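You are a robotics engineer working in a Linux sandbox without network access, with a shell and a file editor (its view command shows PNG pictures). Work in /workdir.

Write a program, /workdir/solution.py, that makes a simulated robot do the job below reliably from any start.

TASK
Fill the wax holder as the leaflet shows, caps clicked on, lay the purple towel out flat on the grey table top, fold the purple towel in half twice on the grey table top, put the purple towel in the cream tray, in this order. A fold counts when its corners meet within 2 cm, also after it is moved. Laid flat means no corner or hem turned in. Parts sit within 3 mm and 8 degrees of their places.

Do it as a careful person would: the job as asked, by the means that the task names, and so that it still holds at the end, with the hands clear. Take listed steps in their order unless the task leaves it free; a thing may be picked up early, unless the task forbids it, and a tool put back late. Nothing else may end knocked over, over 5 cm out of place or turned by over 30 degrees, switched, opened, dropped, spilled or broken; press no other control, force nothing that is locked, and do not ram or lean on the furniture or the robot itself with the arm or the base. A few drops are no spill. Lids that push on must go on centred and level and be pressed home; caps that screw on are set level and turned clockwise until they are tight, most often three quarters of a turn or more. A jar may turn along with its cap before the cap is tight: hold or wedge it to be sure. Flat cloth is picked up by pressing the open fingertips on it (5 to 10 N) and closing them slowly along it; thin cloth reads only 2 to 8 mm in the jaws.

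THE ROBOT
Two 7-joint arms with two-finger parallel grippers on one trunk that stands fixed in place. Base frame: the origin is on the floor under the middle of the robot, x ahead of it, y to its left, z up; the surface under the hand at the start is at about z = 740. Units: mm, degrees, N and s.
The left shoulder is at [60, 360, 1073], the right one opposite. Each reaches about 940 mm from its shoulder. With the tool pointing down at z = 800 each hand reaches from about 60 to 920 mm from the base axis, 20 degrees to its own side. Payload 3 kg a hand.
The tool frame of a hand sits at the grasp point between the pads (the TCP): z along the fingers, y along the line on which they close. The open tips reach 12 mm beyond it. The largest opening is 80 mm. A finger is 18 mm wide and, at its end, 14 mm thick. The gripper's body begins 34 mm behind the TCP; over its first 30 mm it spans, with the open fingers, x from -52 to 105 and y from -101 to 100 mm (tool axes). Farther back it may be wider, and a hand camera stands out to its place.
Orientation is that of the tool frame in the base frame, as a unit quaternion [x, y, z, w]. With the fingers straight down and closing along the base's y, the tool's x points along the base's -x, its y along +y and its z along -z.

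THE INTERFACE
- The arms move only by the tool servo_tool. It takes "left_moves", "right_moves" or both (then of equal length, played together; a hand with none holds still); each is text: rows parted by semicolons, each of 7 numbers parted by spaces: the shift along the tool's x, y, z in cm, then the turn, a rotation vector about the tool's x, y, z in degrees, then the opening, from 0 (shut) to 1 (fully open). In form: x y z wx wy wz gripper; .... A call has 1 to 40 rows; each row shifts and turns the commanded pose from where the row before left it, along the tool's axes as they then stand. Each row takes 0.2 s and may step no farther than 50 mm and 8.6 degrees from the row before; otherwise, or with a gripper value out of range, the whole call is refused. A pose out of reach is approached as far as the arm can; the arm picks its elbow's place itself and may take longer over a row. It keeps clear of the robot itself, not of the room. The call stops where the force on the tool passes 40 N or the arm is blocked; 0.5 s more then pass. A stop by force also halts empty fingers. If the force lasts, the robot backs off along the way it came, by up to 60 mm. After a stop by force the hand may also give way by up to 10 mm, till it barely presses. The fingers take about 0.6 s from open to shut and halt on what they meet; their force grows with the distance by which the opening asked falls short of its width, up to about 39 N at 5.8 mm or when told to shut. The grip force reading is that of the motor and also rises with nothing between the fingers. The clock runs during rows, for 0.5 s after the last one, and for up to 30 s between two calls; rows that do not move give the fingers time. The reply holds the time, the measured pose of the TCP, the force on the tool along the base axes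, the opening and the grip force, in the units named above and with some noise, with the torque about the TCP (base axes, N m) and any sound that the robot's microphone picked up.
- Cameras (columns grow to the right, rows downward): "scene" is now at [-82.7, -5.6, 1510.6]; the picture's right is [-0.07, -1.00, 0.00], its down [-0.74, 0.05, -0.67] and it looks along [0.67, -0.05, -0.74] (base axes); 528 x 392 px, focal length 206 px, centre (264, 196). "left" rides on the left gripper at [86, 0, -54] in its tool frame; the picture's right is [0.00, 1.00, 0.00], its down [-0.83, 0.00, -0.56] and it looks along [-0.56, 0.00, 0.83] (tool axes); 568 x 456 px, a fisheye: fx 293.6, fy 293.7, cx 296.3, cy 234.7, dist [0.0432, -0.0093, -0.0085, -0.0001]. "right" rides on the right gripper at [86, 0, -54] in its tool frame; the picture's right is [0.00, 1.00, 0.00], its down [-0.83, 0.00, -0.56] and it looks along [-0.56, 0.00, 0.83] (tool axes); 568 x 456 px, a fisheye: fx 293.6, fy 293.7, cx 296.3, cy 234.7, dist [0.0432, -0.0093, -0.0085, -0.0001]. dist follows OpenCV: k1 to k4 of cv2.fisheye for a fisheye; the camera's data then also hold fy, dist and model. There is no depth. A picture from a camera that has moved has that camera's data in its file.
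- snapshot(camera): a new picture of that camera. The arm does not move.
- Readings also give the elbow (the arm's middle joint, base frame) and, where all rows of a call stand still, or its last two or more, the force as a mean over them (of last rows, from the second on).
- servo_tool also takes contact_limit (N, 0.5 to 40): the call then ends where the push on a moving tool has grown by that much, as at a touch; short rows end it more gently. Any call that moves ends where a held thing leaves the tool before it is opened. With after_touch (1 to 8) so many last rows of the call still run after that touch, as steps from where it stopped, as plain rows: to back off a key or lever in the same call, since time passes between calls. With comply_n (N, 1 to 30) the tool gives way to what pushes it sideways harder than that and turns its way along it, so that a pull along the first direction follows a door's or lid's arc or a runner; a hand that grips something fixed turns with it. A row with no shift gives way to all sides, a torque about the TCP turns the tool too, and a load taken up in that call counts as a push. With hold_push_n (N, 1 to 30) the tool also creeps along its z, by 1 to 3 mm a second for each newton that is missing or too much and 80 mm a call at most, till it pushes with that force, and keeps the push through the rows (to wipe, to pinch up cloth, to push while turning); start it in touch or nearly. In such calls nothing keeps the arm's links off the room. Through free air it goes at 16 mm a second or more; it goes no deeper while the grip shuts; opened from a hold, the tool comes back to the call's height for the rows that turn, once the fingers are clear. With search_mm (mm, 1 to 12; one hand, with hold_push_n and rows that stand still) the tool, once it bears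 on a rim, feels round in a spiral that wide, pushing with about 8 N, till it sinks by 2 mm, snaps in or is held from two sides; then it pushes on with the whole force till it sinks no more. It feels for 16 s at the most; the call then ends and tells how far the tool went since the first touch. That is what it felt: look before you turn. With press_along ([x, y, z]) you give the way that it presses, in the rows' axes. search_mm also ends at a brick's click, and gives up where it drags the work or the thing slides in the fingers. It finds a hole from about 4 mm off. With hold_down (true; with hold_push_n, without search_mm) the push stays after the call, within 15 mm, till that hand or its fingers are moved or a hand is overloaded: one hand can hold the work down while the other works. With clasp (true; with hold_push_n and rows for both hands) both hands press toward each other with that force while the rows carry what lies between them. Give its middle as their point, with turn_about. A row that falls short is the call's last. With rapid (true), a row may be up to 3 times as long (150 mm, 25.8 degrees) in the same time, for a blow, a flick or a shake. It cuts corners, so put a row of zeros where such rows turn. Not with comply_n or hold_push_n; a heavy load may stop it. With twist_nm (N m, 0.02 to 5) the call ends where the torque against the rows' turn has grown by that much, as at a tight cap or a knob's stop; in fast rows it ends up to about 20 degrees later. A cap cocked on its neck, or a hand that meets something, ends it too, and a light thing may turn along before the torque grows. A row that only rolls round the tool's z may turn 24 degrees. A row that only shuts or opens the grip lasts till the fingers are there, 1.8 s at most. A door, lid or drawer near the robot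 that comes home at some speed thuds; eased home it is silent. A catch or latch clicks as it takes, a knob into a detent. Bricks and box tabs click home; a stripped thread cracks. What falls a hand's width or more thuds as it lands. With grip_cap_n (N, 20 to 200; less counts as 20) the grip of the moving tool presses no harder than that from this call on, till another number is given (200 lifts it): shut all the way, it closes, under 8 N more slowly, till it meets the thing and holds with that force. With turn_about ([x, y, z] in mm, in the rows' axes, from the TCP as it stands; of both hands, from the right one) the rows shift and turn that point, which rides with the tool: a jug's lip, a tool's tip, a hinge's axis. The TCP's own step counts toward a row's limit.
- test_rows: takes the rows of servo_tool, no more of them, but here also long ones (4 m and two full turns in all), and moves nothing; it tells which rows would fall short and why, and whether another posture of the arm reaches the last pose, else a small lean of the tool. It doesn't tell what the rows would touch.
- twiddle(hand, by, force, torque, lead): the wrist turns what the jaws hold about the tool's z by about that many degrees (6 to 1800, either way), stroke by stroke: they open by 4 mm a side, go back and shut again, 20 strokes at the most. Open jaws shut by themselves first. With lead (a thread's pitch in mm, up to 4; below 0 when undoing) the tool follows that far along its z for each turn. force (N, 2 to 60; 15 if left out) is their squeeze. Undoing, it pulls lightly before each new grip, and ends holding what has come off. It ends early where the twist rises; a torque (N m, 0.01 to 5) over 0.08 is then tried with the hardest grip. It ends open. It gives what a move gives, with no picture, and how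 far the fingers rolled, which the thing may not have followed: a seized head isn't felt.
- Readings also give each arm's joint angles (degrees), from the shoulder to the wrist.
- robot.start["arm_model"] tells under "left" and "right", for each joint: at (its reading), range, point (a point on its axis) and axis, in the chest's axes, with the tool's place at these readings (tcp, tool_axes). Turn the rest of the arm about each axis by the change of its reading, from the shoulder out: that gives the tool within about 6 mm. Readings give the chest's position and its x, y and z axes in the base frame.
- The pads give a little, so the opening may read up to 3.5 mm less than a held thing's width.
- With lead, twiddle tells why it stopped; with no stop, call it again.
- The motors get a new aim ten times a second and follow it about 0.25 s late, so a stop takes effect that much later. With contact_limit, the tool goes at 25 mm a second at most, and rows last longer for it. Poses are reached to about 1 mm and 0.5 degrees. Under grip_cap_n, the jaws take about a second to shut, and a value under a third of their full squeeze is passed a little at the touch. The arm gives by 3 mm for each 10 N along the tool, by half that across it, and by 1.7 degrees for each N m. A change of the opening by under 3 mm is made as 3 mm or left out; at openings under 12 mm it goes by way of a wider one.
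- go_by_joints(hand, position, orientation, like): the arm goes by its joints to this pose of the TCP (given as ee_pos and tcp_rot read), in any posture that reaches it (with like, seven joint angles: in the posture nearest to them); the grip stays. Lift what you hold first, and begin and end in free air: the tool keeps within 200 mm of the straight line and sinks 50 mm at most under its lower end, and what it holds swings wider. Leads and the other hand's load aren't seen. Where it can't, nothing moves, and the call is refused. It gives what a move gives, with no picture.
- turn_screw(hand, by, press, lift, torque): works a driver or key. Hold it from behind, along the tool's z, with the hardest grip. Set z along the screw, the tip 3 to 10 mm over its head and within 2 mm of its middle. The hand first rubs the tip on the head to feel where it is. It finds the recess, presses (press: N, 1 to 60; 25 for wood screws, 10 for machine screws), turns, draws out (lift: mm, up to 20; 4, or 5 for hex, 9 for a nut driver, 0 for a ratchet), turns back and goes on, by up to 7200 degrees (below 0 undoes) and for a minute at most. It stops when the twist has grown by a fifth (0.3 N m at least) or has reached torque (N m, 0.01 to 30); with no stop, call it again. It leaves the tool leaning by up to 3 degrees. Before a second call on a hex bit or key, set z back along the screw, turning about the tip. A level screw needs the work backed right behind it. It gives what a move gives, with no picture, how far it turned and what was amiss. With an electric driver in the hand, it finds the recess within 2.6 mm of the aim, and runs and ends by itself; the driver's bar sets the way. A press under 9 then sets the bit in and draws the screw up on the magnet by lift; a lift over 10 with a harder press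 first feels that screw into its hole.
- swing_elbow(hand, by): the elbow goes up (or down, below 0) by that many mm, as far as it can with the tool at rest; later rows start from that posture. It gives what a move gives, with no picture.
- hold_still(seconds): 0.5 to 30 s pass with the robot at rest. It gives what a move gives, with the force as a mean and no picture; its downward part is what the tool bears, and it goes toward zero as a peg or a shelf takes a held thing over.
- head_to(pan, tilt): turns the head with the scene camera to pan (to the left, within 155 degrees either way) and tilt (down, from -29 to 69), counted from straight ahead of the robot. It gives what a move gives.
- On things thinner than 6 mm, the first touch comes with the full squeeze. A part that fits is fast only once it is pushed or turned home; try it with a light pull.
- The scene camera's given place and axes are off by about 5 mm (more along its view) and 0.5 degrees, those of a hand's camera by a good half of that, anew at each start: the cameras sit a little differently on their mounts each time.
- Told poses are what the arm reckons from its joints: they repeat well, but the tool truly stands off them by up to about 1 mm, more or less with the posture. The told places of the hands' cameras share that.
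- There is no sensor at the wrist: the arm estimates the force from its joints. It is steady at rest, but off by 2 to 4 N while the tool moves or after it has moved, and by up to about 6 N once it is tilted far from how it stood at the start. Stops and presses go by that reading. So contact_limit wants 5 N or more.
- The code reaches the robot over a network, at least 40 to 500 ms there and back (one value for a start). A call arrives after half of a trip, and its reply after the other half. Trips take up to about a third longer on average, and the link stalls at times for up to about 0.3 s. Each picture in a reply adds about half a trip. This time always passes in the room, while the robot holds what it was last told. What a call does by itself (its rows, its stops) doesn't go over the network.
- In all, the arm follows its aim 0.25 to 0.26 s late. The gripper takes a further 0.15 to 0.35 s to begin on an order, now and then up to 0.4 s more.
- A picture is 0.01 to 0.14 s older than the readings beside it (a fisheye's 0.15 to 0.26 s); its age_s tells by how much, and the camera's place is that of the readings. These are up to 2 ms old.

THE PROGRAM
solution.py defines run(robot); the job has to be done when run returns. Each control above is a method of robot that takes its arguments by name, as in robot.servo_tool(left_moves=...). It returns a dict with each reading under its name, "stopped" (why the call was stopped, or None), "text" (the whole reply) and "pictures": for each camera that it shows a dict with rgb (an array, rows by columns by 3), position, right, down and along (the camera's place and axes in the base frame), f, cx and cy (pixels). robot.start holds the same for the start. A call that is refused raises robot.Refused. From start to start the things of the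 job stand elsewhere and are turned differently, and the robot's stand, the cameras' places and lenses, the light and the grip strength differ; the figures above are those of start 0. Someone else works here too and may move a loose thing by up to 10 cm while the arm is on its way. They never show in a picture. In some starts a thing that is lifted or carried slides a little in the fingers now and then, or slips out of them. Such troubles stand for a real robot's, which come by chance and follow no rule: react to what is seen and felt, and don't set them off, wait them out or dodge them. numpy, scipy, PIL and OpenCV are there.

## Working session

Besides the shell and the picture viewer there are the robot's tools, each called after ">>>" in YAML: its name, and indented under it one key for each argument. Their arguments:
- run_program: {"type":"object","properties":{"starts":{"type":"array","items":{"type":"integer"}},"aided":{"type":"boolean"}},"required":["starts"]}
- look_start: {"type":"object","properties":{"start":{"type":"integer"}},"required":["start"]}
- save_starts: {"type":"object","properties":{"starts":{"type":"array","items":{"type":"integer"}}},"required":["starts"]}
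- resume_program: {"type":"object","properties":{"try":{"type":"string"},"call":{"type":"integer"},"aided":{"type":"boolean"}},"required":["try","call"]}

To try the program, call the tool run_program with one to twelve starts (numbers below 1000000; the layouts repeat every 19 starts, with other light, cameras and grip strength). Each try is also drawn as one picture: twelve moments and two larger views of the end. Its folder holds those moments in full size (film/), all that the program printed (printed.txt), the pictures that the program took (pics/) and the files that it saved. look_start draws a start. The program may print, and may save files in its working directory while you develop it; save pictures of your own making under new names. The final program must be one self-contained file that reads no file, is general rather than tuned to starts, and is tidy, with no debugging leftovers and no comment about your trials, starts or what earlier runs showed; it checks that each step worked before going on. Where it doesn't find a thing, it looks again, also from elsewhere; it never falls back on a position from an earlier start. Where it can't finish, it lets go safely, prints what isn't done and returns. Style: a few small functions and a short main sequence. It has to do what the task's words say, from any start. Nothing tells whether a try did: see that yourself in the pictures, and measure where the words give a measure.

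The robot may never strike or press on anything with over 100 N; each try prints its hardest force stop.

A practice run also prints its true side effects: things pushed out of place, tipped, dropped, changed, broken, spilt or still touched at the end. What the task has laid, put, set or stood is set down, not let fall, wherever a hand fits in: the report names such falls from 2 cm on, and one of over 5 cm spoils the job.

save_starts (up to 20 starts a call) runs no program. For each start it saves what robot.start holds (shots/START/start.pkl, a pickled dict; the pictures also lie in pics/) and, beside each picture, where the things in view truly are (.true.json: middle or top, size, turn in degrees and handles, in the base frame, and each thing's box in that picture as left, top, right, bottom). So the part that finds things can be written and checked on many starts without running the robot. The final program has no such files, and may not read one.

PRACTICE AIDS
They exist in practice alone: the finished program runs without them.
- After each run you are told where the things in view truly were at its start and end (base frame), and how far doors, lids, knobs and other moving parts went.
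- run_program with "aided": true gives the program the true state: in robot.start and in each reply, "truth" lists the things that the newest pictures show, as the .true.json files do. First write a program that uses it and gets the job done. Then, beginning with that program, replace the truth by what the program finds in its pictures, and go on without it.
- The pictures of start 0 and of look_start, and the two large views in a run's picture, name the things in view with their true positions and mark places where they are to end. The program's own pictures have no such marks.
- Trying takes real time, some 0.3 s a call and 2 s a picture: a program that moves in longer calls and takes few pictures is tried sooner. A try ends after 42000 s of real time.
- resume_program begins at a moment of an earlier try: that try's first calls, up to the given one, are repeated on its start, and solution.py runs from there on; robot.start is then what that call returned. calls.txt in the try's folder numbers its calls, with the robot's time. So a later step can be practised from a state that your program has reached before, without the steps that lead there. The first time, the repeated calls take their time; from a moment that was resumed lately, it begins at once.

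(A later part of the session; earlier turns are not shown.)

>>> run_program:
  starts: [420,426,427,428,429,430,431,432,433,434,435,436]
  aided: true

```text
start 420: the program ran to its end; ended at 949 s after 504 calls; force stops 1, the hardest at 42 N; side effects: none; picture: runs/120_start420/film.png
truly, at the start (base frame, mm): wooden holder middle [316.0, 310.0, 757.0], turned -102.0 degrees; yellow wax cartridge middle [580.0, 12.0, 800.0], turned -19.0 degrees; pink wax cartridge middle [520.0, 346.0, 800.0], turned 45.0 degrees; green oil bottle middle [302.0, 458.0, 788.0], turned 22.0 degrees; blue talc shaker middle [502.0, 137.0, 780.0], turned 127.0 degrees; cartridge cap middle [447.0, 420.0, 753.0], turned -33.0 degrees; cartridge cap middle [296.0, 116.0, 753.0], turned -75.0 degrees; talc cap middle [617.0, 130.0, 748.0], turned -87.0 degrees; purple towel middle [391.0, -99.0, 769.0], its own corners [[330.0, -164.0, 743.0], [423.0, -90.0, 743.0], [477.0, 33.0, 752.0], [260.0, -73.0, 750.0]], 26% lying open; grey table top top [560.0, -50.0, 740.0], turned -90.0 degrees; cream tray inside top [365.0, -385.0, 744.0], turned -90.0 degrees; cream tray middle [365.0, -385.0, 754.0], turned -90.0 degrees; waxing leaflet middle [789.0, 75.0, 873.0], turned -94.0 degrees
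truly, at the end (base frame, mm): wooden holder middle [316.0, 311.0, 757.0], turned -102.0 degrees; yellow wax cartridge middle [355.0, 340.0, 806.0], turned -102.0 degrees; pink wax cartridge middle [340.0, 268.0, 806.0], turned 78.0 degrees; green oil bottle middle [298.0, 352.0, 794.0], turned 4.0 degrees; blue talc shaker middle [283.0, 282.0, 786.0], turned 30.0 degrees; cartridge cap middle [340.0, 268.0, 859.0], turned -102.0 degrees; cartridge cap middle [355.0, 340.0, 859.0], turned 78.0 degrees; talc cap middle [283.0, 282.0, 825.0], turned -87.0 degrees; purple towel middle [399.0, -433.0, 757.0], its own corners [[488.0, -499.0, 747.0], [489.0, -502.0, 751.0], [496.0, -508.0, 772.0], [495.0, -486.0, 760.0]], 25% lying open; grey table top top [560.0, -50.0, 740.0], turned -90.0 degrees; cream tray inside top [365.0, -388.0, 744.0], turned -91.0 degrees; cream tray middle [365.0, -388.0, 754.0], turned -91.0 degrees
== fill_holder ok call 246 t408
== lay_flat ok call 342 t598
F1 w[2.8, 2.8] | l L390 seen[3,1] end[-27,-43] moved[0,0] err[-8,-19] | r L389 seen[5,2] end[-27,19] moved[-3,1] err[-10,-10]
== spin ok call 387 t701
F2 w[7.4, 8.1] pre far[-12,10] near[17,-9] | L268 seen[2,15] mid[-11,13] end[-24,-16] moved[0,0] | ib,it,ot [[-12,15],[14,-8],[0,4]] max 35
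 turn_t ib,it,ot [[-14,13],[13,-7],[0,5]] max 34 z1,5,9 [-346,-102][-177,107]
 square ib,it,ot [[-10,14],[0,-8],[0,6]] max 24 z3,6,16 [-267,-114][-118,107]
 still_ ib,it,ot [[-4,14],[0,-8],[8,3]] max 22 z1,7,34 [-267,-113][-114,109]
 gather at call 445
 still_ ib,it,ot [[-15,22],[5,0],[-1,10]] max 30 z3,5,11 [-48,-111][109,108]
 square ib,it,ot [[-14,6],[5,1],[-1,6]] max 20 z0,6,7 [-54,-61][109,138]
 square ib,it,ot [[-15,4],[5,-2],[0,4]] max 21 z4,7,8 [-37,-69][113,142]
 still_ ib,it,ot [[-14,7],[1,1],[6,8]] max 20 z12,7,32 [-34,-78][124,142]
pat z777
 put_to ib,it,ot [[-13,7],[3,1],[9,8]] max 22 z13,4,25 [-34,-77][122,140]
done
END own [[488,-499,747],[489,-502,751],[496,-508,772],[495,-486,760]] gaps [3,12,9,15,17,22]

start 426: the program ran to its end; ended at 1037 s after 563 calls; force stops 0; side effects: none; picture: runs/120_start426/film.png
truly, at the start (base frame, mm): wooden holder middle [625.0, 268.0, 757.0], turned 163.0 degrees; yellow wax cartridge middle [762.0, 199.0, 800.0], turned 17.0 degrees; pink wax cartridge middle [770.0, 124.0, 800.0], turned 64.0 degrees; green oil bottle middle [787.0, 475.0, 788.0], turned -71.0 degrees; blue talc shaker middle [633.0, 405.0, 780.0], turned 47.0 degrees; cartridge cap middle [747.0, 306.0, 753.0], turned 80.0 degrees; cartridge cap middle [918.0, 272.0, 753.0], turned 3.0 degrees; talc cap middle [586.0, 77.0, 748.0], turned 122.0 degrees; purple towel middle [681.0, -72.0, 769.0], its own corners [[637.0, -151.0, 743.0], [716.0, -71.0, 743.0], [747.0, 61.0, 754.0], [556.0, -68.0, 744.0]], 25% lying open; grey table top top [860.0, -50.0, 740.0], turned -90.0 degrees; cream tray inside top [665.0, -385.0, 744.0], turned -90.0 degrees; cream tray middle [665.0, -385.0, 754.0], turned -90.0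 degrees
truly, at the end (base frame, mm): wooden holder middle [625.0, 268.0, 757.0], turned 163.0 degrees; yellow wax cartridge middle [651.0, 228.0, 806.0], turned -17.0 degrees; pink wax cartridge middle [582.0, 248.0, 806.0], turned 163.0 degrees; green oil bottle middle [667.0, 282.0, 794.0], turned -135.0 degrees; blue talc shaker middle [599.0, 304.0, 786.0], turned 11.0 degrees; cartridge cap middle [582.0, 248.0, 859.0], turned 163.0 degrees; cartridge cap middle [651.0, 228.0, 859.0], turned 163.0 degrees; talc cap middle [599.0, 304.0, 825.0], turned 93.0 degrees; purple towel middle [697.0, -432.0, 757.0], its own corners [[790.0, -502.0, 747.0], [794.0, -498.0, 753.0], [793.0, -497.0, 747.0], [795.0, -497.0, 774.0]], 26% lying open; grey table top top [860.0, -50.0, 740.0], turned -90.0 degrees; cream tray inside top [665.0, -389.0, 744.0], turned -91.0 degrees; cream tray middle [665.0, -389.0, 754.0], turned -91.0 degrees
== fill_holder ok call 233 t397
== lay_flat ok call 407 t740
F1 w[4.7, 12.7] | l L379 seen[1,-1] end[-39,-45] moved[0,-3] err[-1,-16] | r L362 seen[4,-4] end[-52,13] moved[-3,-1] err[-3,-12]
== spin ok call 448 t820
F2 w[6.8, 7.4] pre far[11,-2] near[16,0] | L257 seen[11,3] mid[8,-5] end[-17,-29] moved[1,2] | ib,it,ot [[8,-3],[21,-5],[1,-3]] max 22
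 turn_t ib,it,ot [[9,-2],[22,-5],[2,-3]] max 23 z5,7,26 [-345,-102][-178,105]
 square ib,it,ot [[4,-3],[10,-7],[-1,-3]] max 12 z7,3,31 [-269,-114][-122,105]
 still_ ib,it,ot [[-4,-1],[0,-5],[-12,-6]] max 13 z10,5,49 [-269,-116][-119,108]
 gather at call 504
 still_ ib,it,ot [[6,2],[21,-3],[1,7]] max 22 z6,1,25 [-54,-112][109,108]
 square ib,it,ot [[5,2],[21,-1],[2,2]] max 21 z5,1,25 [-55,-67][107,143]
 square ib,it,ot [[3,1],[9,-2],[0,2]] max 10 z9,0,29 [-33,-75][113,141]
 still_ ib,it,ot [[1,1],[5,-2],[-3,0]] max 8 z10,0,44 [-33,-79][118,140]
pat z772
 put_to ib,it,ot [[1,1],[5,-3],[0,2]] max 7 z6,0,27 [-34,-78][117,140]
done
END own [[790,-502,747],[794,-498,753],[793,-497,747],[795,-497,774]] gaps [6,6,1,7,1,2]

start 427: the program ran to its end; ended at 1076 s after 483 calls; force stops 0; side effects: none; picture: runs/120_start427/film.png
truly, at the start (base frame, mm): wooden holder middle [532.0, 317.0, 757.0], turned -85.0 degrees; yellow wax cartridge middle [759.0, 289.0, 800.0], turned 142.0 degrees; pink wax cartridge middle [768.0, 413.0, 800.0], turned 97.0 degrees; green oil bottle middle [670.0, 381.0, 788.0], turned -42.0 degrees; blue talc shaker middle [837.0, 435.0, 780.0], turned 13.0 degrees; cartridge cap middle [742.0, 218.0, 753.0], turned 90.0 degrees; cartridge cap middle [592.0, 473.0, 753.0], turned 45.0 degrees; talc cap middle [677.0, 279.0, 748.0], turned 131.0 degrees; purple towel middle [645.0, -55.0, 768.0], its own corners [[603.0, -133.0, 743.0], [667.0, -35.0, 744.0], [689.0, 87.0, 756.0], [513.0, -77.0, 743.0]], 25% lying open; grey table top top [810.0, 0.0, 740.0], turned -90.0 degrees; cream tray inside top [615.0, -335.0, 744.0], turned -90.0 degrees; cream tray middle [615.0, -335.0, 754.0], turned -90.0 degrees
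truly, at the end (base frame, mm): wooden holder middle [533.0, 317.0, 757.0], turned -85.0 degrees; yellow wax cartridge middle [562.0, 355.0, 806.0], turned 95.0 degrees; pink wax cartridge middle [568.0, 283.0, 806.0], turned 95.0 degrees; green oil bottle middle [505.0, 351.0, 794.0], turned 100.0 degrees; blue talc shaker middle [511.0, 278.0, 786.0], turned 62.0 degrees; cartridge cap middle [568.0, 283.0, 859.0], turned 94.0 degrees; cartridge cap middle [562.0, 355.0, 859.0], turned 94.0 degrees; talc cap middle [511.0, 278.0, 825.0], turned -26.0 degrees; purple towel middle [647.0, -383.0, 757.0], its own corners [[740.0, -451.0, 750.0], [737.0, -452.0, 755.0], [746.0, -445.0, 776.0], [744.0, -448.0, 747.0]], 25% lying open; grey table top top [810.0, 0.0, 740.0], turned -90.0 degrees; cream tray inside top [614.0, -339.0, 744.0], turned -91.0 degrees; cream tray middle [614.0, -339.0, 754.0], turned -91.0 degrees
looking again: the cartridge cap is not where it was
== fill_holder ok call 240 t514
== lay_flat ok call 329 t721
F1 w[3.3, 3.3] | l L390 seen[2,3] end[-28,-39] moved[-6,1] err[-2,-15] | r L382 seen[6,0] end[-30,17] moved[-1,2] err[0,-8]
== spin ok call 368 t812
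F2 w[5.1, 11.1] pre far[6,-1] near[13,-4] | L262 seen[2,7] mid[4,-5] end[-32,-26] moved[-1,0] | ib,it,ot [[5,-5],[12,-4],[-12,6]] max 26
 turn_t ib,it,ot [[4,-4],[11,-4],[-10,5]] max 23 z6,13,23 [-347,-106][-175,106]
 square ib,it,ot [[3,-4],[6,-4],[-10,6]] max 19 z6,13,24 [-270,-110][-120,104]
 still_ ib,it,ot [[0,-4],[0,-3],[-11,6]] max 15 z6,13,33 [-270,-109][-120,107]
 gather at call 424
 still_ ib,it,ot [[6,-7],[15,-9],[-6,5]] max 25 z4,9,18 [-57,-114][102,104]
 square ib,it,ot [[5,-1],[14,-1],[-6,0]] max 20 z6,12,17 [-63,-65][101,143]
 square ib,it,ot [[5,-5],[9,-6],[-5,0]] max 15 z5,9,18 [-38,-74][113,141]
 still_ ib,it,ot [[3,-4],[3,-6],[-4,2]] max 11 z3,9,31 [-31,-75][116,140]
pat z773
 put_to ib,it,ot [[3,-4],[4,-7],[-3,2]] max 11 z3,8,29 [-32,-75][117,139]
done
END own [[740,-451,750],[737,-452,755],[746,-445,776],[744,-448,747]] gaps [3,8,11,5,8,4]

start 428: the program ran to its end; ended at 954 s after 487 calls; force stops 1, the hardest at 43 N; side effects: none; picture: runs/120_start428/film.png
truly, at the start (base frame, mm): wooden holder middle [466.0, 228.0, 757.0], turned -91.0 degrees; yellow wax cartridge middle [664.0, 169.0, 800.0], turned 115.0 degrees; pink wax cartridge middle [787.0, -27.0, 800.0], turned 60.0 degrees; green oil bottle middle [708.0, 306.0, 788.0], turned 12.0 degrees; blue talc shaker middle [788.0, 180.0, 780.0], turned 107.0 degrees; cartridge cap middle [775.0, 341.0, 753.0], turned 7.0 degrees; cartridge cap middle [634.0, 371.0, 753.0], turned -155.0 degrees; talc cap middle [796.0, 106.0, 748.0], turned 49.0 degrees; purple towel middle [630.0, -112.0, 767.0], its own corners [[560.0, -167.0, 743.0], [664.0, -111.0, 743.0], [730.0, 3.0, 754.0], [501.0, -79.0, 743.0]], 25% lying open; grey table top top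 [760.0, -100.0, 740.0], turned -90.0 degrees; cream tray inside top [565.0, -435.0, 744.0], turned -90.0 degrees; cream tray middle [565.0, -435.0, 754.0], turned -90.0 degrees
truly, at the end (base frame, mm): wooden holder middle [466.0, 228.0, 757.0], turned -91.0 degrees; yellow wax cartridge middle [500.0, 264.0, 806.0], turned 90.0 degrees; pink wax cartridge middle [499.0, 191.0, 806.0], turned -91.0 degrees; green oil bottle middle [442.0, 264.0, 794.0], turned 60.0 degrees; blue talc shaker middle [440.0, 192.0, 786.0], turned 130.0 degrees; cartridge cap middle [500.0, 264.0, 859.0], turned -90.0 degrees; cartridge cap middle [499.0, 191.0, 859.0], turned -91.0 degrees; talc cap middle [440.0, 192.0, 825.0], turned 90.0 degrees; purple towel middle [598.0, -483.0, 758.0], its own corners [[695.0, -547.0, 753.0], [691.0, -551.0, 752.0], [695.0, -545.0, 781.0], [696.0, -551.0, 747.0]], 25% lying open; grey table top top [760.0, -100.0, 740.0], turned -90.0 degrees; cream tray inside top [565.0, -438.0, 744.0], turned -90.0 degrees; cream tray middle [565.0, -438.0, 754.0], turned -90.0 degrees
== fill_holder ok call 236 t444
== lay_flat ok call 333 t635
F1 w[3.0, 3.0] | l L394 seen[3,-2] end[-23,-45] moved[-4,0] err[0,-19] | r L395 seen[6,2] end[-19,19] moved[-2,1] err[-3,-10]
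== spin ok call 372 t714
F2 w[4.8, 7.8] pre far[10,-5] near[18,-1] | L260 seen[3,4] mid[3,-5] end[-31,-28] moved[-1,1] | ib,it,ot [[2,-5],[13,-7],[-14,3]] max 29
 turn_t ib,it,ot [[3,-5],[14,-7],[-11,0]] max 26 z6,10,21 [-346,-104][-175,108]
 square ib,it,ot [[0,-5],[4,-7],[-11,2]] max 17 z6,9,22 [-270,-110][-120,105]
 still_ ib,it,ot [[-3,-6],[0,-8],[-10,-1]] max 12 z6,10,36 [-269,-111][-119,108]
 gather at call 428
 still_ ib,it,ot [[8,-5],[18,-8],[-2,-5]] max 20 z5,7,16 [-56,-112][112,107]
 square ib,it,ot [[8,-1],[18,-4],[-2,-1]] max 20 z5,7,16 [-48,-69][113,142]
 square ib,it,ot [[5,-1],[10,-4],[-4,0]] max 15 z5,7,23 [-36,-75][113,141]
 still_ ib,it,ot [[-5,-1],[0,-5],[-8,-2]] max 9 z6,6,45 [-30,-77][117,141]
pat z773
 put_to ib,it,ot [[-4,-1],[0,-5],[-6,-1]] max 7 z6,5,34 [-32,-76][117,140]
done
END own [[695,-547,753],[691,-551,752],[695,-545,781],[696,-551,747]] gaps [6,2,7,4,5,6]

start 429: the program ran to its end; ended at 1931 s after 916 calls; force stops 0; side effects: none; picture: runs/120_start429/film.png
truly, at the start (base frame, mm): wooden holder middle [577.0, 380.0, 757.0], turned 74.0 degrees; yellow wax cartridge middle [858.0, 294.0, 800.0], turned -14.0 degrees; pink wax cartridge middle [631.0, 234.0, 800.0], turned 77.0 degrees; green oil bottle middle [624.0, 552.0, 788.0], turned 77.0 degrees; blue talc shaker middle [530.0, 541.0, 780.0], turned -76.0 degrees; cartridge cap middle [865.0, 204.0, 753.0], turned 161.0 degrees; cartridge cap middle [693.0, 381.0, 753.0], turned 105.0 degrees; talc cap middle [780.0, 394.0, 748.0], turned -166.0 degrees; purple towel middle [600.0, 13.0, 767.0], its own corners [[545.0, -63.0, 743.0], [637.0, 16.0, 742.0], [686.0, 140.0, 756.0], [466.0, 31.0, 745.0]], 27% lying open; grey table top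 top [810.0, 50.0, 740.0], turned -90.0 degrees; cream tray inside top [615.0, -285.0, 744.0], turned -90.0 degrees; cream tray middle [615.0, -285.0, 754.0], turned -90.0 degrees
truly, at the end (base frame, mm): wooden holder middle [577.0, 380.0, 757.0], turned 74.0 degrees; yellow wax cartridge middle [538.0, 354.0, 806.0], turned -106.0 degrees; pink wax cartridge middle [558.0, 423.0, 806.0], turned -106.0 degrees; green oil bottle middle [593.0, 337.0, 794.0], turned 21.0 degrees; blue talc shaker middle [614.0, 407.0, 786.0], turned 142.0 degrees; cartridge cap middle [558.0, 423.0, 859.0], turned 74.0 degrees; cartridge cap middle [538.0, 354.0, 859.0], turned -106.0 degrees; talc cap middle [614.0, 407.0, 825.0], turned 164.0 degrees; purple towel middle [648.0, -330.0, 757.0], its own corners [[747.0, -388.0, 747.0], [738.0, -401.0, 781.0], [742.0, -397.0, 751.0], [745.0, -394.0, 747.0]], 24% lying open; grey table top top [810.0, 50.0, 740.0], turned -90.0 degrees; cream tray inside top [615.0, -285.0, 744.0], turned -90.0 degrees; cream tray middle [615.0, -285.0, 754.0], turned -90.0 degrees
looking again: the part slipped out
looking again: the yellow cartridge had to be moved
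looking again: the part slipped out
looking again: the part slipped out
looking again: the part slipped out
looking again: the pink cartridge had to be moved
SLID pink cartridge [-1.9,0.0,1.0] [0.0,0.0,0.0]
looking again: the cartridge cap had to be moved
looking again: the part slipped out
looking again: the cartridge cap had to be moved
== fill_holder ok call 696 t1525
== lay_flat ok call 746 t1609
F1 w[4.0, 4.5] | l L379 seen[2,1] end[-38,-43] moved[-1,0] err[6,-15] | r L379 seen[2,0] end[-40,17] moved[-5,0] err[-8,-13]
== spin ok call 785 t1682
F2 w[6.3, 8.2] pre far[14,-6] near[14,8] | L251 seen[12,2] mid[13,-10] end[-20,-29] moved[0,1] | ib,it,ot [[12,-6],[19,-3],[10,-5]] max 20
 turn_t ib,it,ot [[12,-7],[18,-3],[8,-6]] max 18 z2,6,25 [-341,-105][-175,99]
 square ib,it,ot [[10,-8],[10,-5],[5,-6]] max 13 z0,6,30 [-267,-115][-120,101]
 still_ ib,it,ot [[4,-7],[4,-4],[4,-6]] max 8 z0,7,38 [-267,-115][-118,102]
 gather at call 857
 still_ ib,it,ot [[18,-10],[26,-13],[18,-15]] max 29 z0,1,20 [-58,-105][108,109]
 square ib,it,ot [[19,0],[27,-3],[17,-4]] max 27 z0,1,21 [-55,-70][109,136]
 square ib,it,ot [[18,-1],[24,-5],[18,-6]] max 25 z0,1,23 [-38,-77][114,138]
 still_ ib,it,ot [[5,-2],[9,-5],[14,-9]] max 17 z0,4,35 [-34,-80][119,137]
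pat z775
 put_to ib,it,ot [[6,-2],[9,-5],[13,-9]] max 16 z0,4,34 [-34,-79][117,138]
done
END own [[747,-388,747],[738,-401,781],[742,-397,751],[745,-394,747]] gaps [16,10,6,6,10,4]

start 430: the program ran to its end; ended at 911 s after 523 calls; force stops 1, the hardest at 47 N; side effects: none; picture: runs/120_start430/film.png
truly, at the start (base frame, mm): wooden holder middle [448.0, 165.0, 757.0], turned -1.0 degrees; yellow wax cartridge middle [567.0, 313.0, 800.0], turned -175.0 degrees; pink wax cartridge middle [760.0, 365.0, 800.0], turned -33.0 degrees; green oil bottle middle [639.0, 441.0, 788.0], turned -133.0 degrees; blue talc shaker middle [692.0, 276.0, 780.0], turned -173.0 degrees; cartridge cap middle [809.0, 297.0, 753.0], turned 166.0 degrees; cartridge cap middle [625.0, 125.0, 753.0], turned -76.0 degrees; talc cap middle [446.0, 298.0, 748.0], turned 98.0 degrees; purple towel middle [500.0, -66.0, 769.0], its own corners [[436.0, -130.0, 743.0], [536.0, -70.0, 744.0], [603.0, 44.0, 754.0], [366.0, -45.0, 743.0]], 27% lying open; grey table top top [660.0, -50.0, 740.0], turned -90.0 degrees; cream tray inside top [465.0, -385.0, 744.0], turned -90.0 degrees; waxing leaflet middle [808.0, 13.0, 873.0], turned -91.0 degrees; cream tray middle [465.0, -385.0, 754.0], turned -90.0 degrees
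truly, at the end (base frame, mm): wooden holder middle [448.0, 165.0, 757.0], turned -1.0 degrees; yellow wax cartridge middle [412.0, 197.0, 806.0], turned 179.0 degrees; pink wax cartridge middle [485.0, 196.0, 806.0], turned 180.0 degrees; green oil bottle middle [413.0, 139.0, 794.0], turned 171.0 degrees; blue talc shaker middle [484.0, 138.0, 786.0], turned -94.0 degrees; cartridge cap middle [412.0, 197.0, 859.0], turned -1.0 degrees; cartridge cap middle [485.0, 196.0, 859.0], turned 0.0 degrees; talc cap middle [484.0, 138.0, 825.0], turned 128.0 degrees; purple towel middle [497.0, -431.0, 758.0], its own corners [[583.0, -501.0, 747.0], [596.0, -491.0, 770.0], [590.0, -501.0, 751.0], [591.0, -496.0, 751.0]], 25% lying open; grey table top top [660.0, -50.0, 740.0], turned -90.0 degrees; cream tray inside top [465.0, -388.0, 744.0], turned -91.0 degrees; cream tray middle [465.0, -388.0, 754.0], turned -91.0 degrees
looking again: the part slipped out
== fill_holder ok call 313 t534
== lay_flat ok call 365 t616
F1 w[4.7, 6.5] | l L378 seen[3,0] end[-36,-44] moved[-1,-1] err[4,-15] | r L374 seen[2,0] end[-43,17] moved[-3,1] err[-13,-11]
== spin ok call 406 t698
F2 w[6.0, 12.5] pre far[12,-12] near[11,2] | L258 seen[5,6] mid[3,-12] end[-28,-27] moved[0,1] | ib,it,ot [[4,-8],[18,-3],[-8,4]] max 28
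 turn_t ib,it,ot [[4,-7],[14,-2],[-12,3]] max 26 z5,9,24 [-347,-105][-177,108]
 square ib,it,ot [[2,-8],[5,-3],[-11,4]] max 18 z5,9,26 [-272,-111][-120,102]
 still_ ib,it,ot [[0,-8],[0,-3],[-14,2]] max 17 z5,15,41 [-271,-111][-119,105]
 gather at call 464
 still_ ib,it,ot [[0,7],[11,9],[-14,22]] max 28 z5,6,18 [-55,-112][109,105]
 square ib,it,ot [[0,7],[11,8],[-12,12]] max 23 z5,6,13 [-49,-65][113,142]
 square ib,it,ot [[-2,7],[5,7],[-13,11]] max 18 z5,6,14 [-37,-71][111,139]
 still_ ib,it,ot [[-6,8],[0,7],[-10,14]] max 17 z6,6,33 [-34,-75][116,139]
pat z773
 put_to ib,it,ot [[-5,8],[0,7],[-10,13]] max 16 z4,4,23 [-34,-74][114,138]
done
END own [[583,-501,747],[596,-491,770],[590,-501,751],[591,-496,751]] gaps [16,7,12,9,7,5]

start 431: the program ran to its end; ended at 809 s after 467 calls; force stops 1, the hardest at 42 N; side effects: none; picture: runs/120_start431/film.png
truly, at the start (base frame, mm): wooden holder middle [492.0, 270.0, 757.0], turned -67.0 degrees; yellow wax cartridge middle [788.0, 397.0, 800.0], turned 38.0 degrees; pink wax cartridge middle [626.0, 200.0, 800.0], turned -89.0 degrees; green oil bottle middle [683.0, 386.0, 788.0], turned 30.0 degrees; blue talc shaker middle [759.0, 37.0, 780.0], turned -96.0 degrees; cartridge cap middle [618.0, 69.0, 753.0], turned 160.0 degrees; cartridge cap middle [684.0, 127.0, 753.0], turned -116.0 degrees; talc cap middle [700.0, 275.0, 748.0], turned 158.0 degrees; purple towel middle [587.0, -129.0, 770.0], its own corners [[518.0, -179.0, 743.0], [623.0, -124.0, 744.0], [696.0, -17.0, 757.0], [454.0, -90.0, 744.0]], 26% lying open; grey table top top [760.0, -100.0, 740.0], turned -90.0 degrees; cream tray inside top [565.0, -435.0, 744.0], turned -90.0 degrees; cream tray middle [565.0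, -435.0, 754.0], turned -90.0 degrees
truly, at the end (base frame, mm): wooden holder middle [492.0, 270.0, 757.0], turned -67.0 degrees; yellow wax cartridge middle [508.0, 316.0, 806.0], turned -67.0 degrees; pink wax cartridge middle [536.0, 249.0, 806.0], turned -67.0 degrees; green oil bottle middle [454.0, 293.0, 794.0], turned 84.0 degrees; blue talc shaker middle [483.0, 227.0, 786.0], turned 30.0 degrees; cartridge cap middle [536.0, 249.0, 859.0], turned 113.0 degrees; cartridge cap middle [508.0, 316.0, 859.0], turned -67.0 degrees; talc cap middle [483.0, 227.0, 825.0], turned -116.0 degrees; purple towel middle [600.0, -483.0, 758.0], its own corners [[697.0, -514.0, 748.0], [692.0, -545.0, 786.0], [696.0, -548.0, 753.0], [697.0, -545.0, 747.0]], 24% lying open; grey table top top [760.0, -100.0, 740.0], turned -90.0 degrees; cream tray inside top [565.0, -436.0, 744.0], turned -90.0 degrees; cream tray middle [565.0, -436.0, 754.0], turned -90.0 degrees
== fill_holder ok call 232 t374
== lay_flat ok call 313 t527
F1 w[4.6, 4.6] | l L380 seen[3,0] end[-34,-43] moved[-3,-1] err[6,-15] | r L380 seen[2,0] end[-39,16] moved[-4,1] err[-6,-16]
== spin ok call 352 t599
F2 w[5.3, 7.3] pre far[16,-5] near[16,6] | L263 seen[8,4] mid[8,-6] end[-19,-28] moved[-1,2] | ib,it,ot [[8,-3],[22,1],[-6,-2]] max 28
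 turn_t ib,it,ot [[7,-4],[19,1],[-7,-3]] max 26 z4,7,28 [-348,-105][-176,104]
 square ib,it,ot [[2,-3],[7,-1],[-9,-1]] max 16 z5,7,36 [-267,-116][-119,101]
 still_ ib,it,ot [[-5,-4],[0,-1],[-19,-5]] max 20 z5,7,48 [-267,-116][-118,103]
 gather at call 408
 still_ ib,it,ot [[32,-7],[42,-2],[22,-6]] max 42 z1,0,36 [-52,-108][111,108]
 square ib,it,ot [[34,-4],[44,-1],[23,2]] max 44 z0,0,36 [-52,-67][112,144]
 square ib,it,ot [[43,-2],[51,-1],[37,1]] max 51 z0,0,35 [-35,-72][113,140]
 still_ ib,it,ot [[27,-1],[33,0],[29,-7]] max 33 z1,0,48 [-31,-75][115,139]
pat z775
 put_to ib,it,ot [[31,0],[34,-1],[31,-5]] max 34 z0,6,39 [-32,-75][115,139]
done
END own [[697,-514,748],[692,-545,786],[696,-548,753],[697,-545,747]] gaps [31,34,5,31,5,3]

start 432: the program ran to its end; ended at 704 s after 400 calls; force stops 0; side effects: none; picture: runs/120_start432/film.png
truly, at the start (base frame, mm): wooden holder middle [586.0, 277.0, 757.0], turned 114.0 degrees; yellow wax cartridge middle [762.0, 263.0, 800.0], turned -47.0 degrees; pink wax cartridge middle [824.0, 201.0, 800.0], turned -55.0 degrees; green oil bottle middle [738.0, 435.0, 788.0], turned -162.0 degrees; blue talc shaker middle [825.0, 86.0, 780.0], turned 164.0 degrees; cartridge cap middle [727.0, 370.0, 753.0], turned -108.0 degrees; cartridge cap middle [829.0, 363.0, 753.0], turned 154.0 degrees; talc cap middle [831.0, 450.0, 748.0], turned -161.0 degrees; purple towel middle [686.0, -42.0, 771.0], its own corners [[611.0, -94.0, 743.0], [719.0, -42.0, 744.0], [796.0, 65.0, 756.0], [555.0, -4.0, 745.0]], 26% lying open; grey table top top [810.0, 0.0, 740.0], turned -90.0 degrees; cream tray inside top [615.0, -335.0, 744.0], turned -90.0 degrees; cream tray middle [615.0, -335.0, 754.0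], turned -90.0 degrees
truly, at the end (base frame, mm): wooden holder middle [587.0, 277.0, 757.0], turned 114.0 degrees; yellow wax cartridge middle [572.0, 232.0, 806.0], turned -66.0 degrees; pink wax cartridge middle [545.0, 296.0, 806.0], turned -66.0 degrees; green oil bottle middle [625.0, 255.0, 794.0], turned 84.0 degrees; blue talc shaker middle [598.0, 320.0, 786.0], turned 51.0 degrees; cartridge cap middle [545.0, 296.0, 859.0], turned -66.0 degrees; cartridge cap middle [572.0, 232.0, 859.0], turned 114.0 degrees; talc cap middle [598.0, 320.0, 825.0], turned 119.0 degrees; purple towel middle [648.0, -382.0, 758.0], its own corners [[734.0, -448.0, 746.0], [743.0, -443.0, 783.0], [743.0, -453.0, 752.0], [745.0, -448.0, 750.0]], 26% lying open; grey table top top [810.0, 0.0, 740.0], turned -90.0 degrees; cream tray inside top [614.0, -339.0, 744.0], turned -91.0 degrees; cream tray middle [614.0, -339.0, 754.0], turned -91.0 degrees
== fill_holder ok call 200 t332
== lay_flat ok call 246 t418
F1 w[4.4, 4.5] | l L377 seen[3,2] end[-38,-43] moved[-5,0] err[1,-21] | r L381 seen[3,1] end[-37,19] moved[-3,2] err[-6,-11]
== spin ok call 285 t489
F2 w[6.5, 13.4] pre far[11,-3] near[22,2] | L261 seen[10,6] mid[11,-5] end[-15,-26] moved[1,0] | ib,it,ot [[11,-2],[25,-4],[-1,-1]] max 26
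 turn_t ib,it,ot [[12,-3],[23,-4],[-2,-4]] max 25 z6,9,28 [-347,-108][-178,102]
 square ib,it,ot [[9,-3],[9,-5],[-6,-2]] max 15 z3,9,34 [-272,-118][-120,100]
 still_ ib,it,ot [[4,-3],[4,-4],[-4,-4]] max 8 z2,10,39 [-271,-119][-119,102]
 gather at call 341
 still_ ib,it,ot [[7,12],[19,10],[-6,10]] max 25 z2,3,27 [-55,-105][111,105]
 square ib,it,ot [[7,11],[20,10],[-7,11]] max 27 z2,4,27 [-55,-70][112,138]
 square ib,it,ot [[6,10],[11,10],[-4,10]] max 15 z0,2,30 [-37,-79][113,137]
 still_ ib,it,ot [[-2,12],[4,11],[-10,8]] max 14 z3,3,44 [-32,-83][118,138]
pat z771
 put_to ib,it,ot [[0,11],[5,9],[-5,9]] max 11 z4,6,37 [-33,-83][119,138]
done
END own [[734,-448,746],[743,-443,783],[743,-453,752],[745,-448,750]] gaps [10,10,10,11,5,5]

start 433: the program ran to its end; ended at 1099 s after 595 calls; force stops 0; side effects: none; picture: runs/120_start433/film.png
truly, at the start (base frame, mm): wooden holder middle [489.0, 534.0, 757.0], turned 6.0 degrees; yellow wax cartridge middle [601.0, 156.0, 800.0], turned 95.0 degrees; pink wax cartridge middle [708.0, 178.0, 800.0], turned -56.0 degrees; green oil bottle middle [731.0, 299.0, 788.0], turned -90.0 degrees; blue talc shaker middle [507.0, 294.0, 780.0], turned -31.0 degrees; cartridge cap middle [448.0, 148.0, 753.0], turned 111.0 degrees; cartridge cap middle [724.0, 395.0, 753.0], turned 7.0 degrees; talc cap middle [371.0, 171.0, 748.0], turned 47.0 degrees; purple towel middle [548.0, -29.0, 771.0], its own corners [[477.0, -81.0, 743.0], [580.0, -27.0, 744.0], [652.0, 86.0, 756.0], [416.0, -2.0, 743.0]], 25% lying open; grey table top top [660.0, 0.0, 740.0], turned -90.0 degrees; cream tray inside top [465.0, -335.0, 744.0], turned -90.0 degrees; waxing leaflet middle [878.0, 133.0, 873.0], turned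 -93.0 degrees; cream tray middle [465.0, -335.0, 754.0], turned -90.0 degrees
truly, at the end (base frame, mm): wooden holder middle [489.0, 534.0, 757.0], turned 6.0 degrees; yellow wax cartridge middle [450.0, 563.0, 806.0], turned -175.0 degrees; pink wax cartridge middle [523.0, 570.0, 806.0], turned 6.0 degrees; green oil bottle middle [456.0, 505.0, 794.0], turned 22.0 degrees; blue talc shaker middle [526.0, 512.0, 786.0], turned 114.0 degrees; cartridge cap middle [450.0, 563.0, 859.0], turned 5.0 degrees; cartridge cap middle [523.0, 570.0, 859.0], turned 6.0 degrees; talc cap middle [526.0, 512.0, 825.0], turned 176.0 degrees; purple towel middle [500.0, -388.0, 757.0], its own corners [[584.0, -452.0, 752.0], [587.0, -457.0, 747.0], [585.0, -459.0, 772.0], [594.0, -450.0, 747.0]], 24% lying open; grey table top top [660.0, 0.0, 740.0], turned -90.0 degrees; cream tray inside top [465.0, -342.0, 744.0], turned -91.0 degrees; cream tray middle [465.0, -342.0, 754.0], turned -91.0 degrees
looking again: the part slipped out
looking again: the cartridge cap had to be moved
== fill_holder ok call 311 t571
== lay_flat ok call 441 t808
F1 w[3.0, 2.8] | l L390 seen[3,-1] end[-27,-44] moved[-6,-1] err[-1,-18] | r L396 seen[0,2] end[-29,19] moved[-4,1] err[-11,-11]
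== spin ok call 480 t880
F2 w[7.0, 12.5] pre far[12,-11] near[17,-3] | L253 seen[8,2] mid[8,-10] end[-26,-30] moved[5,-3] | ib,it,ot [[8,-10],[19,-11],[-10,-12]] max 29
 turn_t ib,it,ot [[9,-11],[33,-11],[3,-10]] max 35 z6,7,24 [-349,-106][-176,99]
 square ib,it,ot [[3,-11],[9,-11],[-4,-8]] max 14 z6,0,36 [-270,-121][-120,98]
 still_ ib,it,ot [[-2,-10],[4,-10],[-3,-10]] max 11 z7,0,42 [-269,-122][-119,101]
 gather at call 536
 still_ ib,it,ot [[8,-10],[27,-7],[10,-9]] max 28 z4,0,23 [-51,-101][111,111]
 square ib,it,ot [[8,-4],[29,-1],[11,-1]] max 29 z6,2,25 [-60,-62][110,142]
 square ib,it,ot [[6,-9],[12,-6],[12,-8]] max 14 z8,0,39 [-32,-73][113,141]
 still_ ib,it,ot [[-2,-9],[4,-5],[6,-9]] max 11 z8,0,45 [-26,-78][123,141]
pat z772
 put_to ib,it,ot [[2,-10],[7,-7],[9,-9]] max 13 z5,0,25 [-27,-78][123,141]
done
END own [[584,-452,752],[587,-457,747],[585,-459,772],[594,-450,747]] gaps [6,7,3,10,10,13]

start 434: the program ran to its end; ended at 849 s after 434 calls; force stops 0; side effects: none; picture: runs/120_start434/film.png
truly, at the start (base frame, mm): wooden holder middle [491.0, 331.0, 757.0], turned -71.0 degrees; yellow wax cartridge middle [765.0, -27.0, 800.0], turned -46.0 degrees; pink wax cartridge middle [678.0, 119.0, 800.0], turned 151.0 degrees; green oil bottle middle [637.0, 177.0, 788.0], turned -101.0 degrees; blue talc shaker middle [662.0, 259.0, 780.0], turned 113.0 degrees; cartridge cap middle [716.0, 429.0, 753.0], turned -41.0 degrees; cartridge cap middle [477.0, -1.0, 753.0], turned -114.0 degrees; talc cap middle [708.0, 345.0, 748.0], turned -82.0 degrees; purple towel middle [600.0, -143.0, 770.0], its own corners [[540.0, -206.0, 743.0], [637.0, -144.0, 744.0], [697.0, -21.0, 756.0], [467.0, -140.0, 745.0]], 26% lying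 open; grey table top top [760.0, -100.0, 740.0], turned -90.0 degrees; cream tray inside top [565.0, -435.0, 744.0], turned -90.0 degrees; cream tray middle [565.0, -435.0, 754.0], turned -90.0 degrees
truly, at the end (base frame, mm): wooden holder middle [491.0, 331.0, 757.0], turned -71.0 degrees; yellow wax cartridge middle [510.0, 376.0, 806.0], turned -71.0 degrees; pink wax cartridge middle [533.0, 308.0, 806.0], turned 109.0 degrees; green oil bottle middle [456.0, 356.0, 794.0], turned -8.0 degrees; blue talc shaker middle [480.0, 288.0, 786.0], turned -91.0 degrees; cartridge cap middle [510.0, 376.0, 859.0], turned -71.0 degrees; cartridge cap middle [533.0, 308.0, 859.0], turned -71.0 degrees; talc cap middle [480.0, 288.0, 825.0], turned -77.0 degrees; purple towel middle [596.0, -494.0, 758.0], its own corners [[680.0, -558.0, 747.0], [693.0, -565.0, 778.0], [690.0, -564.0, 747.0], [684.0, -559.0, 753.0]], 25% lying open; grey table top top [760.0, -100.0, 740.0], turned -90.0 degrees; cream tray inside top [564.0, -448.0, 744.0], turned -92.0 degrees; cream tray middle [564.0, -448.0, 754.0], turned -92.0 degrees
== fill_holder ok call 232 t435
== lay_flat ok call 280 t531
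F1 w[4.2, 2.9] | l L380 seen[3,-1] end[-35,-43] moved[-3,-2] err[7,-19] | r L380 seen[-2,-2] end[-46,17] moved[-3,1] err[-14,-17]
== spin ok call 319 t609
F2 w[6.4, 6.4] pre far[19,-12] near[19,7] | L254 seen[11,4] mid[12,-12] end[-19,-28] moved[1,1] | ib,it,ot [[11,-12],[27,-2],[14,-6]] max 27
 turn_t ib,it,ot [[13,-11],[28,0],[17,-5]] max 28 z2,0,23 [-350,-108][-177,103]
 square ib,it,ot [[6,-12],[12,-2],[10,-8]] max 13 z5,0,34 [-260,-112][-111,101]
 still_ ib,it,ot [[4,-10],[9,-1],[9,-9]] max 13 z5,0,35 [-259,-111][-112,101]
 gather at call 375
 still_ ib,it,ot [[4,4],[26,12],[8,15]] max 29 z5,0,20 [-54,-108][111,103]
 square ib,it,ot [[4,3],[26,11],[8,13]] max 28 z5,0,20 [-54,-73][114,141]
 square ib,it,ot [[2,4],[6,10],[4,12]] max 13 z5,0,28 [-25,-79][125,136]
 still_ ib,it,ot [[0,3],[6,10],[7,8]] max 12 z5,0,35 [-20,-83][139,136]
pat z773
 put_to ib,it,ot [[1,4],[6,10],[7,13]] max 15 z6,0,31 [-19,-81][137,136]
done
END own [[680,-558,747],[693,-565,778],[690,-564,747],[684,-559,753]] gaps [15,12,3,4,11,8]

start 435: the program ran to its end; ended at 1008 s after 472 calls; force stops 0; side effects: none; picture: runs/120_start435/film.png
truly, at the start (base frame, mm): wooden holder middle [391.0, 394.0, 757.0], turned -79.0 degrees; yellow wax cartridge middle [566.0, 429.0, 800.0], turned 37.0 degrees; pink wax cartridge middle [734.0, 271.0, 800.0], turned 18.0 degrees; green oil bottle middle [482.0, 533.0, 788.0], turned 157.0 degrees; blue talc shaker middle [638.0, 353.0, 780.0], turned -110.0 degrees; cartridge cap middle [445.0, 213.0, 753.0], turned 32.0 degrees; cartridge cap middle [586.0, 519.0, 753.0], turned 112.0 degrees; talc cap middle [606.0, 244.0, 748.0], turned 23.0 degrees; purple towel middle [434.0, 56.0, 768.0], its own corners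 [[367.0, 1.0, 743.0], [471.0, 55.0, 743.0], [543.0, 165.0, 755.0], [302.0, 89.0, 743.0]], 26% lying open; grey table top top [660.0, 50.0, 740.0], turned -90.0 degrees; cream tray inside top [465.0, -285.0, 744.0], turned -90.0 degrees; cream tray middle [465.0, -285.0, 754.0], turned -90.0 degrees
truly, at the end (base frame, mm): wooden holder middle [391.0, 395.0, 757.0], turned -79.0 degrees; yellow wax cartridge middle [416.0, 437.0, 806.0], turned -79.0 degrees; pink wax cartridge middle [430.0, 366.0, 806.0], turned -79.0 degrees; green oil bottle middle [360.0, 425.0, 794.0], turned 158.0 degrees; blue talc shaker middle [374.0, 354.0, 786.0], turned -39.0 degrees; cartridge cap middle [430.0, 366.0, 859.0], turned 101.0 degrees; cartridge cap middle [416.0, 437.0, 859.0], turned 101.0 degrees; talc cap middle [374.0, 354.0, 825.0], turned 135.0 degrees; purple towel middle [496.0, -332.0, 758.0], its own corners [[596.0, -398.0, 747.0], [592.0, -393.0, 783.0], [585.0, -401.0, 747.0], [591.0, -399.0, 756.0]], 25% lying open; grey table top top [660.0, 50.0, 740.0], turned -90.0 degrees; cream tray inside top [465.0, -288.0, 744.0], turned -90.0 degrees; cream tray middle [465.0, -288.0, 754.0], turned -90.0 degrees
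== fill_holder ok call 232 t468
== lay_flat ok call 318 t666
F1 w[3.1, 4.4] | l L377 seen[2,1] end[-38,-42] moved[-3,1] err[-4,-14] | r L379 seen[3,0] end[-38,17] moved[-4,0] err[-3,-12]
== spin ok call 357 t750
F2 w[6.5, 9.5] pre far[12,-3] near[13,-4] | L258 seen[7,4] mid[6,-3] end[-24,-28] moved[0,0] | ib,it,ot [[5,0],[17,-9],[-3,-1]] max 22
 turn_t ib,it,ot [[7,0],[20,-9],[-2,-3]] max 23 z10,9,27 [-350,-106][-175,105]
 square ib,it,ot [[4,-1],[8,-10],[-9,-1]] max 19 z11,9,35 [-269,-116][-121,101]
 still_ ib,it,ot [[-4,0],[0,-10],[-15,-4]] max 16 z10,8,45 [-269,-116][-120,103]
 gather at call 413
 still_ ib,it,ot [[8,-8],[24,-17],[-2,-5]] max 29 z5,4,27 [-54,-113][110,110]
 square ib,it,ot [[8,-3],[24,-12],[-2,-1]] max 28 z5,4,27 [-55,-74][111,142]
 square ib,it,ot [[6,-4],[11,-11],[-1,0]] max 16 z5,1,29 [-34,-80][113,140]
 still_ ib,it,ot [[1,-4],[3,-11],[-8,-6]] max 12 z9,1,50 [-32,-82][117,140]
pat z772
 put_to ib,it,ot [[1,-5],[3,-11],[-5,-4]] max 11 z9,0,36 [-33,-82][118,139]
done
END own [[596,-398,747],[592,-393,783],[585,-401,747],[591,-399,756]] gaps [6,11,11,5,6,6]

start 436: the program ran to its end; ended at 873 s after 447 calls; force stops 0; side effects: none; picture: runs/120_start436/film.png
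truly, at the start (base frame, mm): wooden holder middle [529.0, 262.0, 757.0], turned -86.0 degrees; yellow wax cartridge middle [725.0, 294.0, 800.0], turned 51.0 degrees; pink wax cartridge middle [637.0, 276.0, 800.0], turned 171.0 degrees; green oil bottle middle [719.0, 203.0, 788.0], turned -92.0 degrees; blue talc shaker middle [617.0, 386.0, 780.0], turned 29.0 degrees; cartridge cap middle [560.0, 499.0, 753.0], turned 79.0 degrees; cartridge cap middle [807.0, 379.0, 753.0], turned 153.0 degrees; talc cap middle [819.0, 246.0, 748.0], turned 23.0 degrees; purple towel middle [665.0, -8.0, 770.0], its own corners [[600.0, -74.0, 743.0], [696.0, -10.0, 743.0], [758.0, 114.0, 756.0], [535.0, 12.0, 747.0]], 26% lying open; grey table top top [810.0, 0.0, 740.0], turned -90.0 degrees; cream tray inside top [615.0, -335.0, 744.0], turned -90.0 degrees
truly, at the end (base frame, mm): wooden holder middle [530.0, 262.0, 757.0], turned -86.0 degrees; yellow wax cartridge middle [560.0, 299.0, 806.0], turned 94.0 degrees; pink wax cartridge middle [565.0, 228.0, 806.0], turned 94.0 degrees; green oil bottle middle [501.0, 295.0, 794.0], turned -34.0 degrees; blue talc shaker middle [506.0, 225.0, 786.0], turned 125.0 degrees; cartridge cap middle [560.0, 299.0, 859.0], turned 94.0 degrees; cartridge cap middle [565.0, 228.0, 859.0], turned 94.0 degrees; talc cap middle [506.0, 225.0, 825.0], turned 28.0 degrees; purple towel middle [646.0, -385.0, 758.0], its own corners [[740.0, -453.0, 752.0], [733.0, -454.0, 747.0], [738.0, -454.0, 781.0], [745.0, -443.0, 747.0]], 25% lying open; grey table top top [810.0, 0.0, 740.0], turned -90.0 degrees; cream tray inside top [615.0, -341.0, 744.0], turned -91.0 degrees; cream tray middle [615.0, -341.0, 754.0], turned -91.0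 degrees
== fill_holder ok call 200 t363
== lay_flat ok call 293 t556
F1 w[3.0, 3.7] | l L383 seen[2,-1] end[-34,-45] moved[-3,2] err[1,-10] | r L383 seen[4,-1] end[-34,16] moved[2,2] err[-6,-5]
== spin ok call 332 t637
F2 w[7.0, 9.0] pre far[4,-5] near[8,-2] | L252 seen[5,2] mid[4,-8] end[-33,-28] moved[3,-1] | ib,it,ot [[4,-7],[27,-13],[6,-5]] max 30
 turn_t ib,it,ot [[5,-6],[22,-10],[2,-5]] max 24 z6,13,29 [-341,-103][-174,105]
 square ib,it,ot [[4,-7],[14,-11],[0,-5]] max 18 z6,13,29 [-271,-112][-119,101]
 still_ ib,it,ot [[4,-7],[5,-11],[-7,-6]] max 13 z4,10,41 [-263,-113][-119,104]
 gather at call 388
 still_ ib,it,ot [[9,-9],[25,-21],[11,-11]] max 33 z6,0,22 [-63,-111][109,122]
 square ib,it,ot [[9,-6],[27,-17],[10,-7]] max 32 z6,3,22 [-62,-75][109,145]
 square ib,it,ot [[11,-3],[17,-12],[15,-4]] max 21 z9,0,30 [-31,-80][113,141]
 still_ ib,it,ot [[10,-5],[11,-12],[9,-8]] max 16 z8,0,45 [-27,-82][120,141]
pat z772
 put_to ib,it,ot [[10,-5],[11,-12],[11,-7]] max 16 z5,0,34 [-28,-83][120,140]
done
END own [[740,-453,752],[733,-454,747],[738,-454,781],[745,-443,747]] gaps [7,2,5,11,16,13]
```

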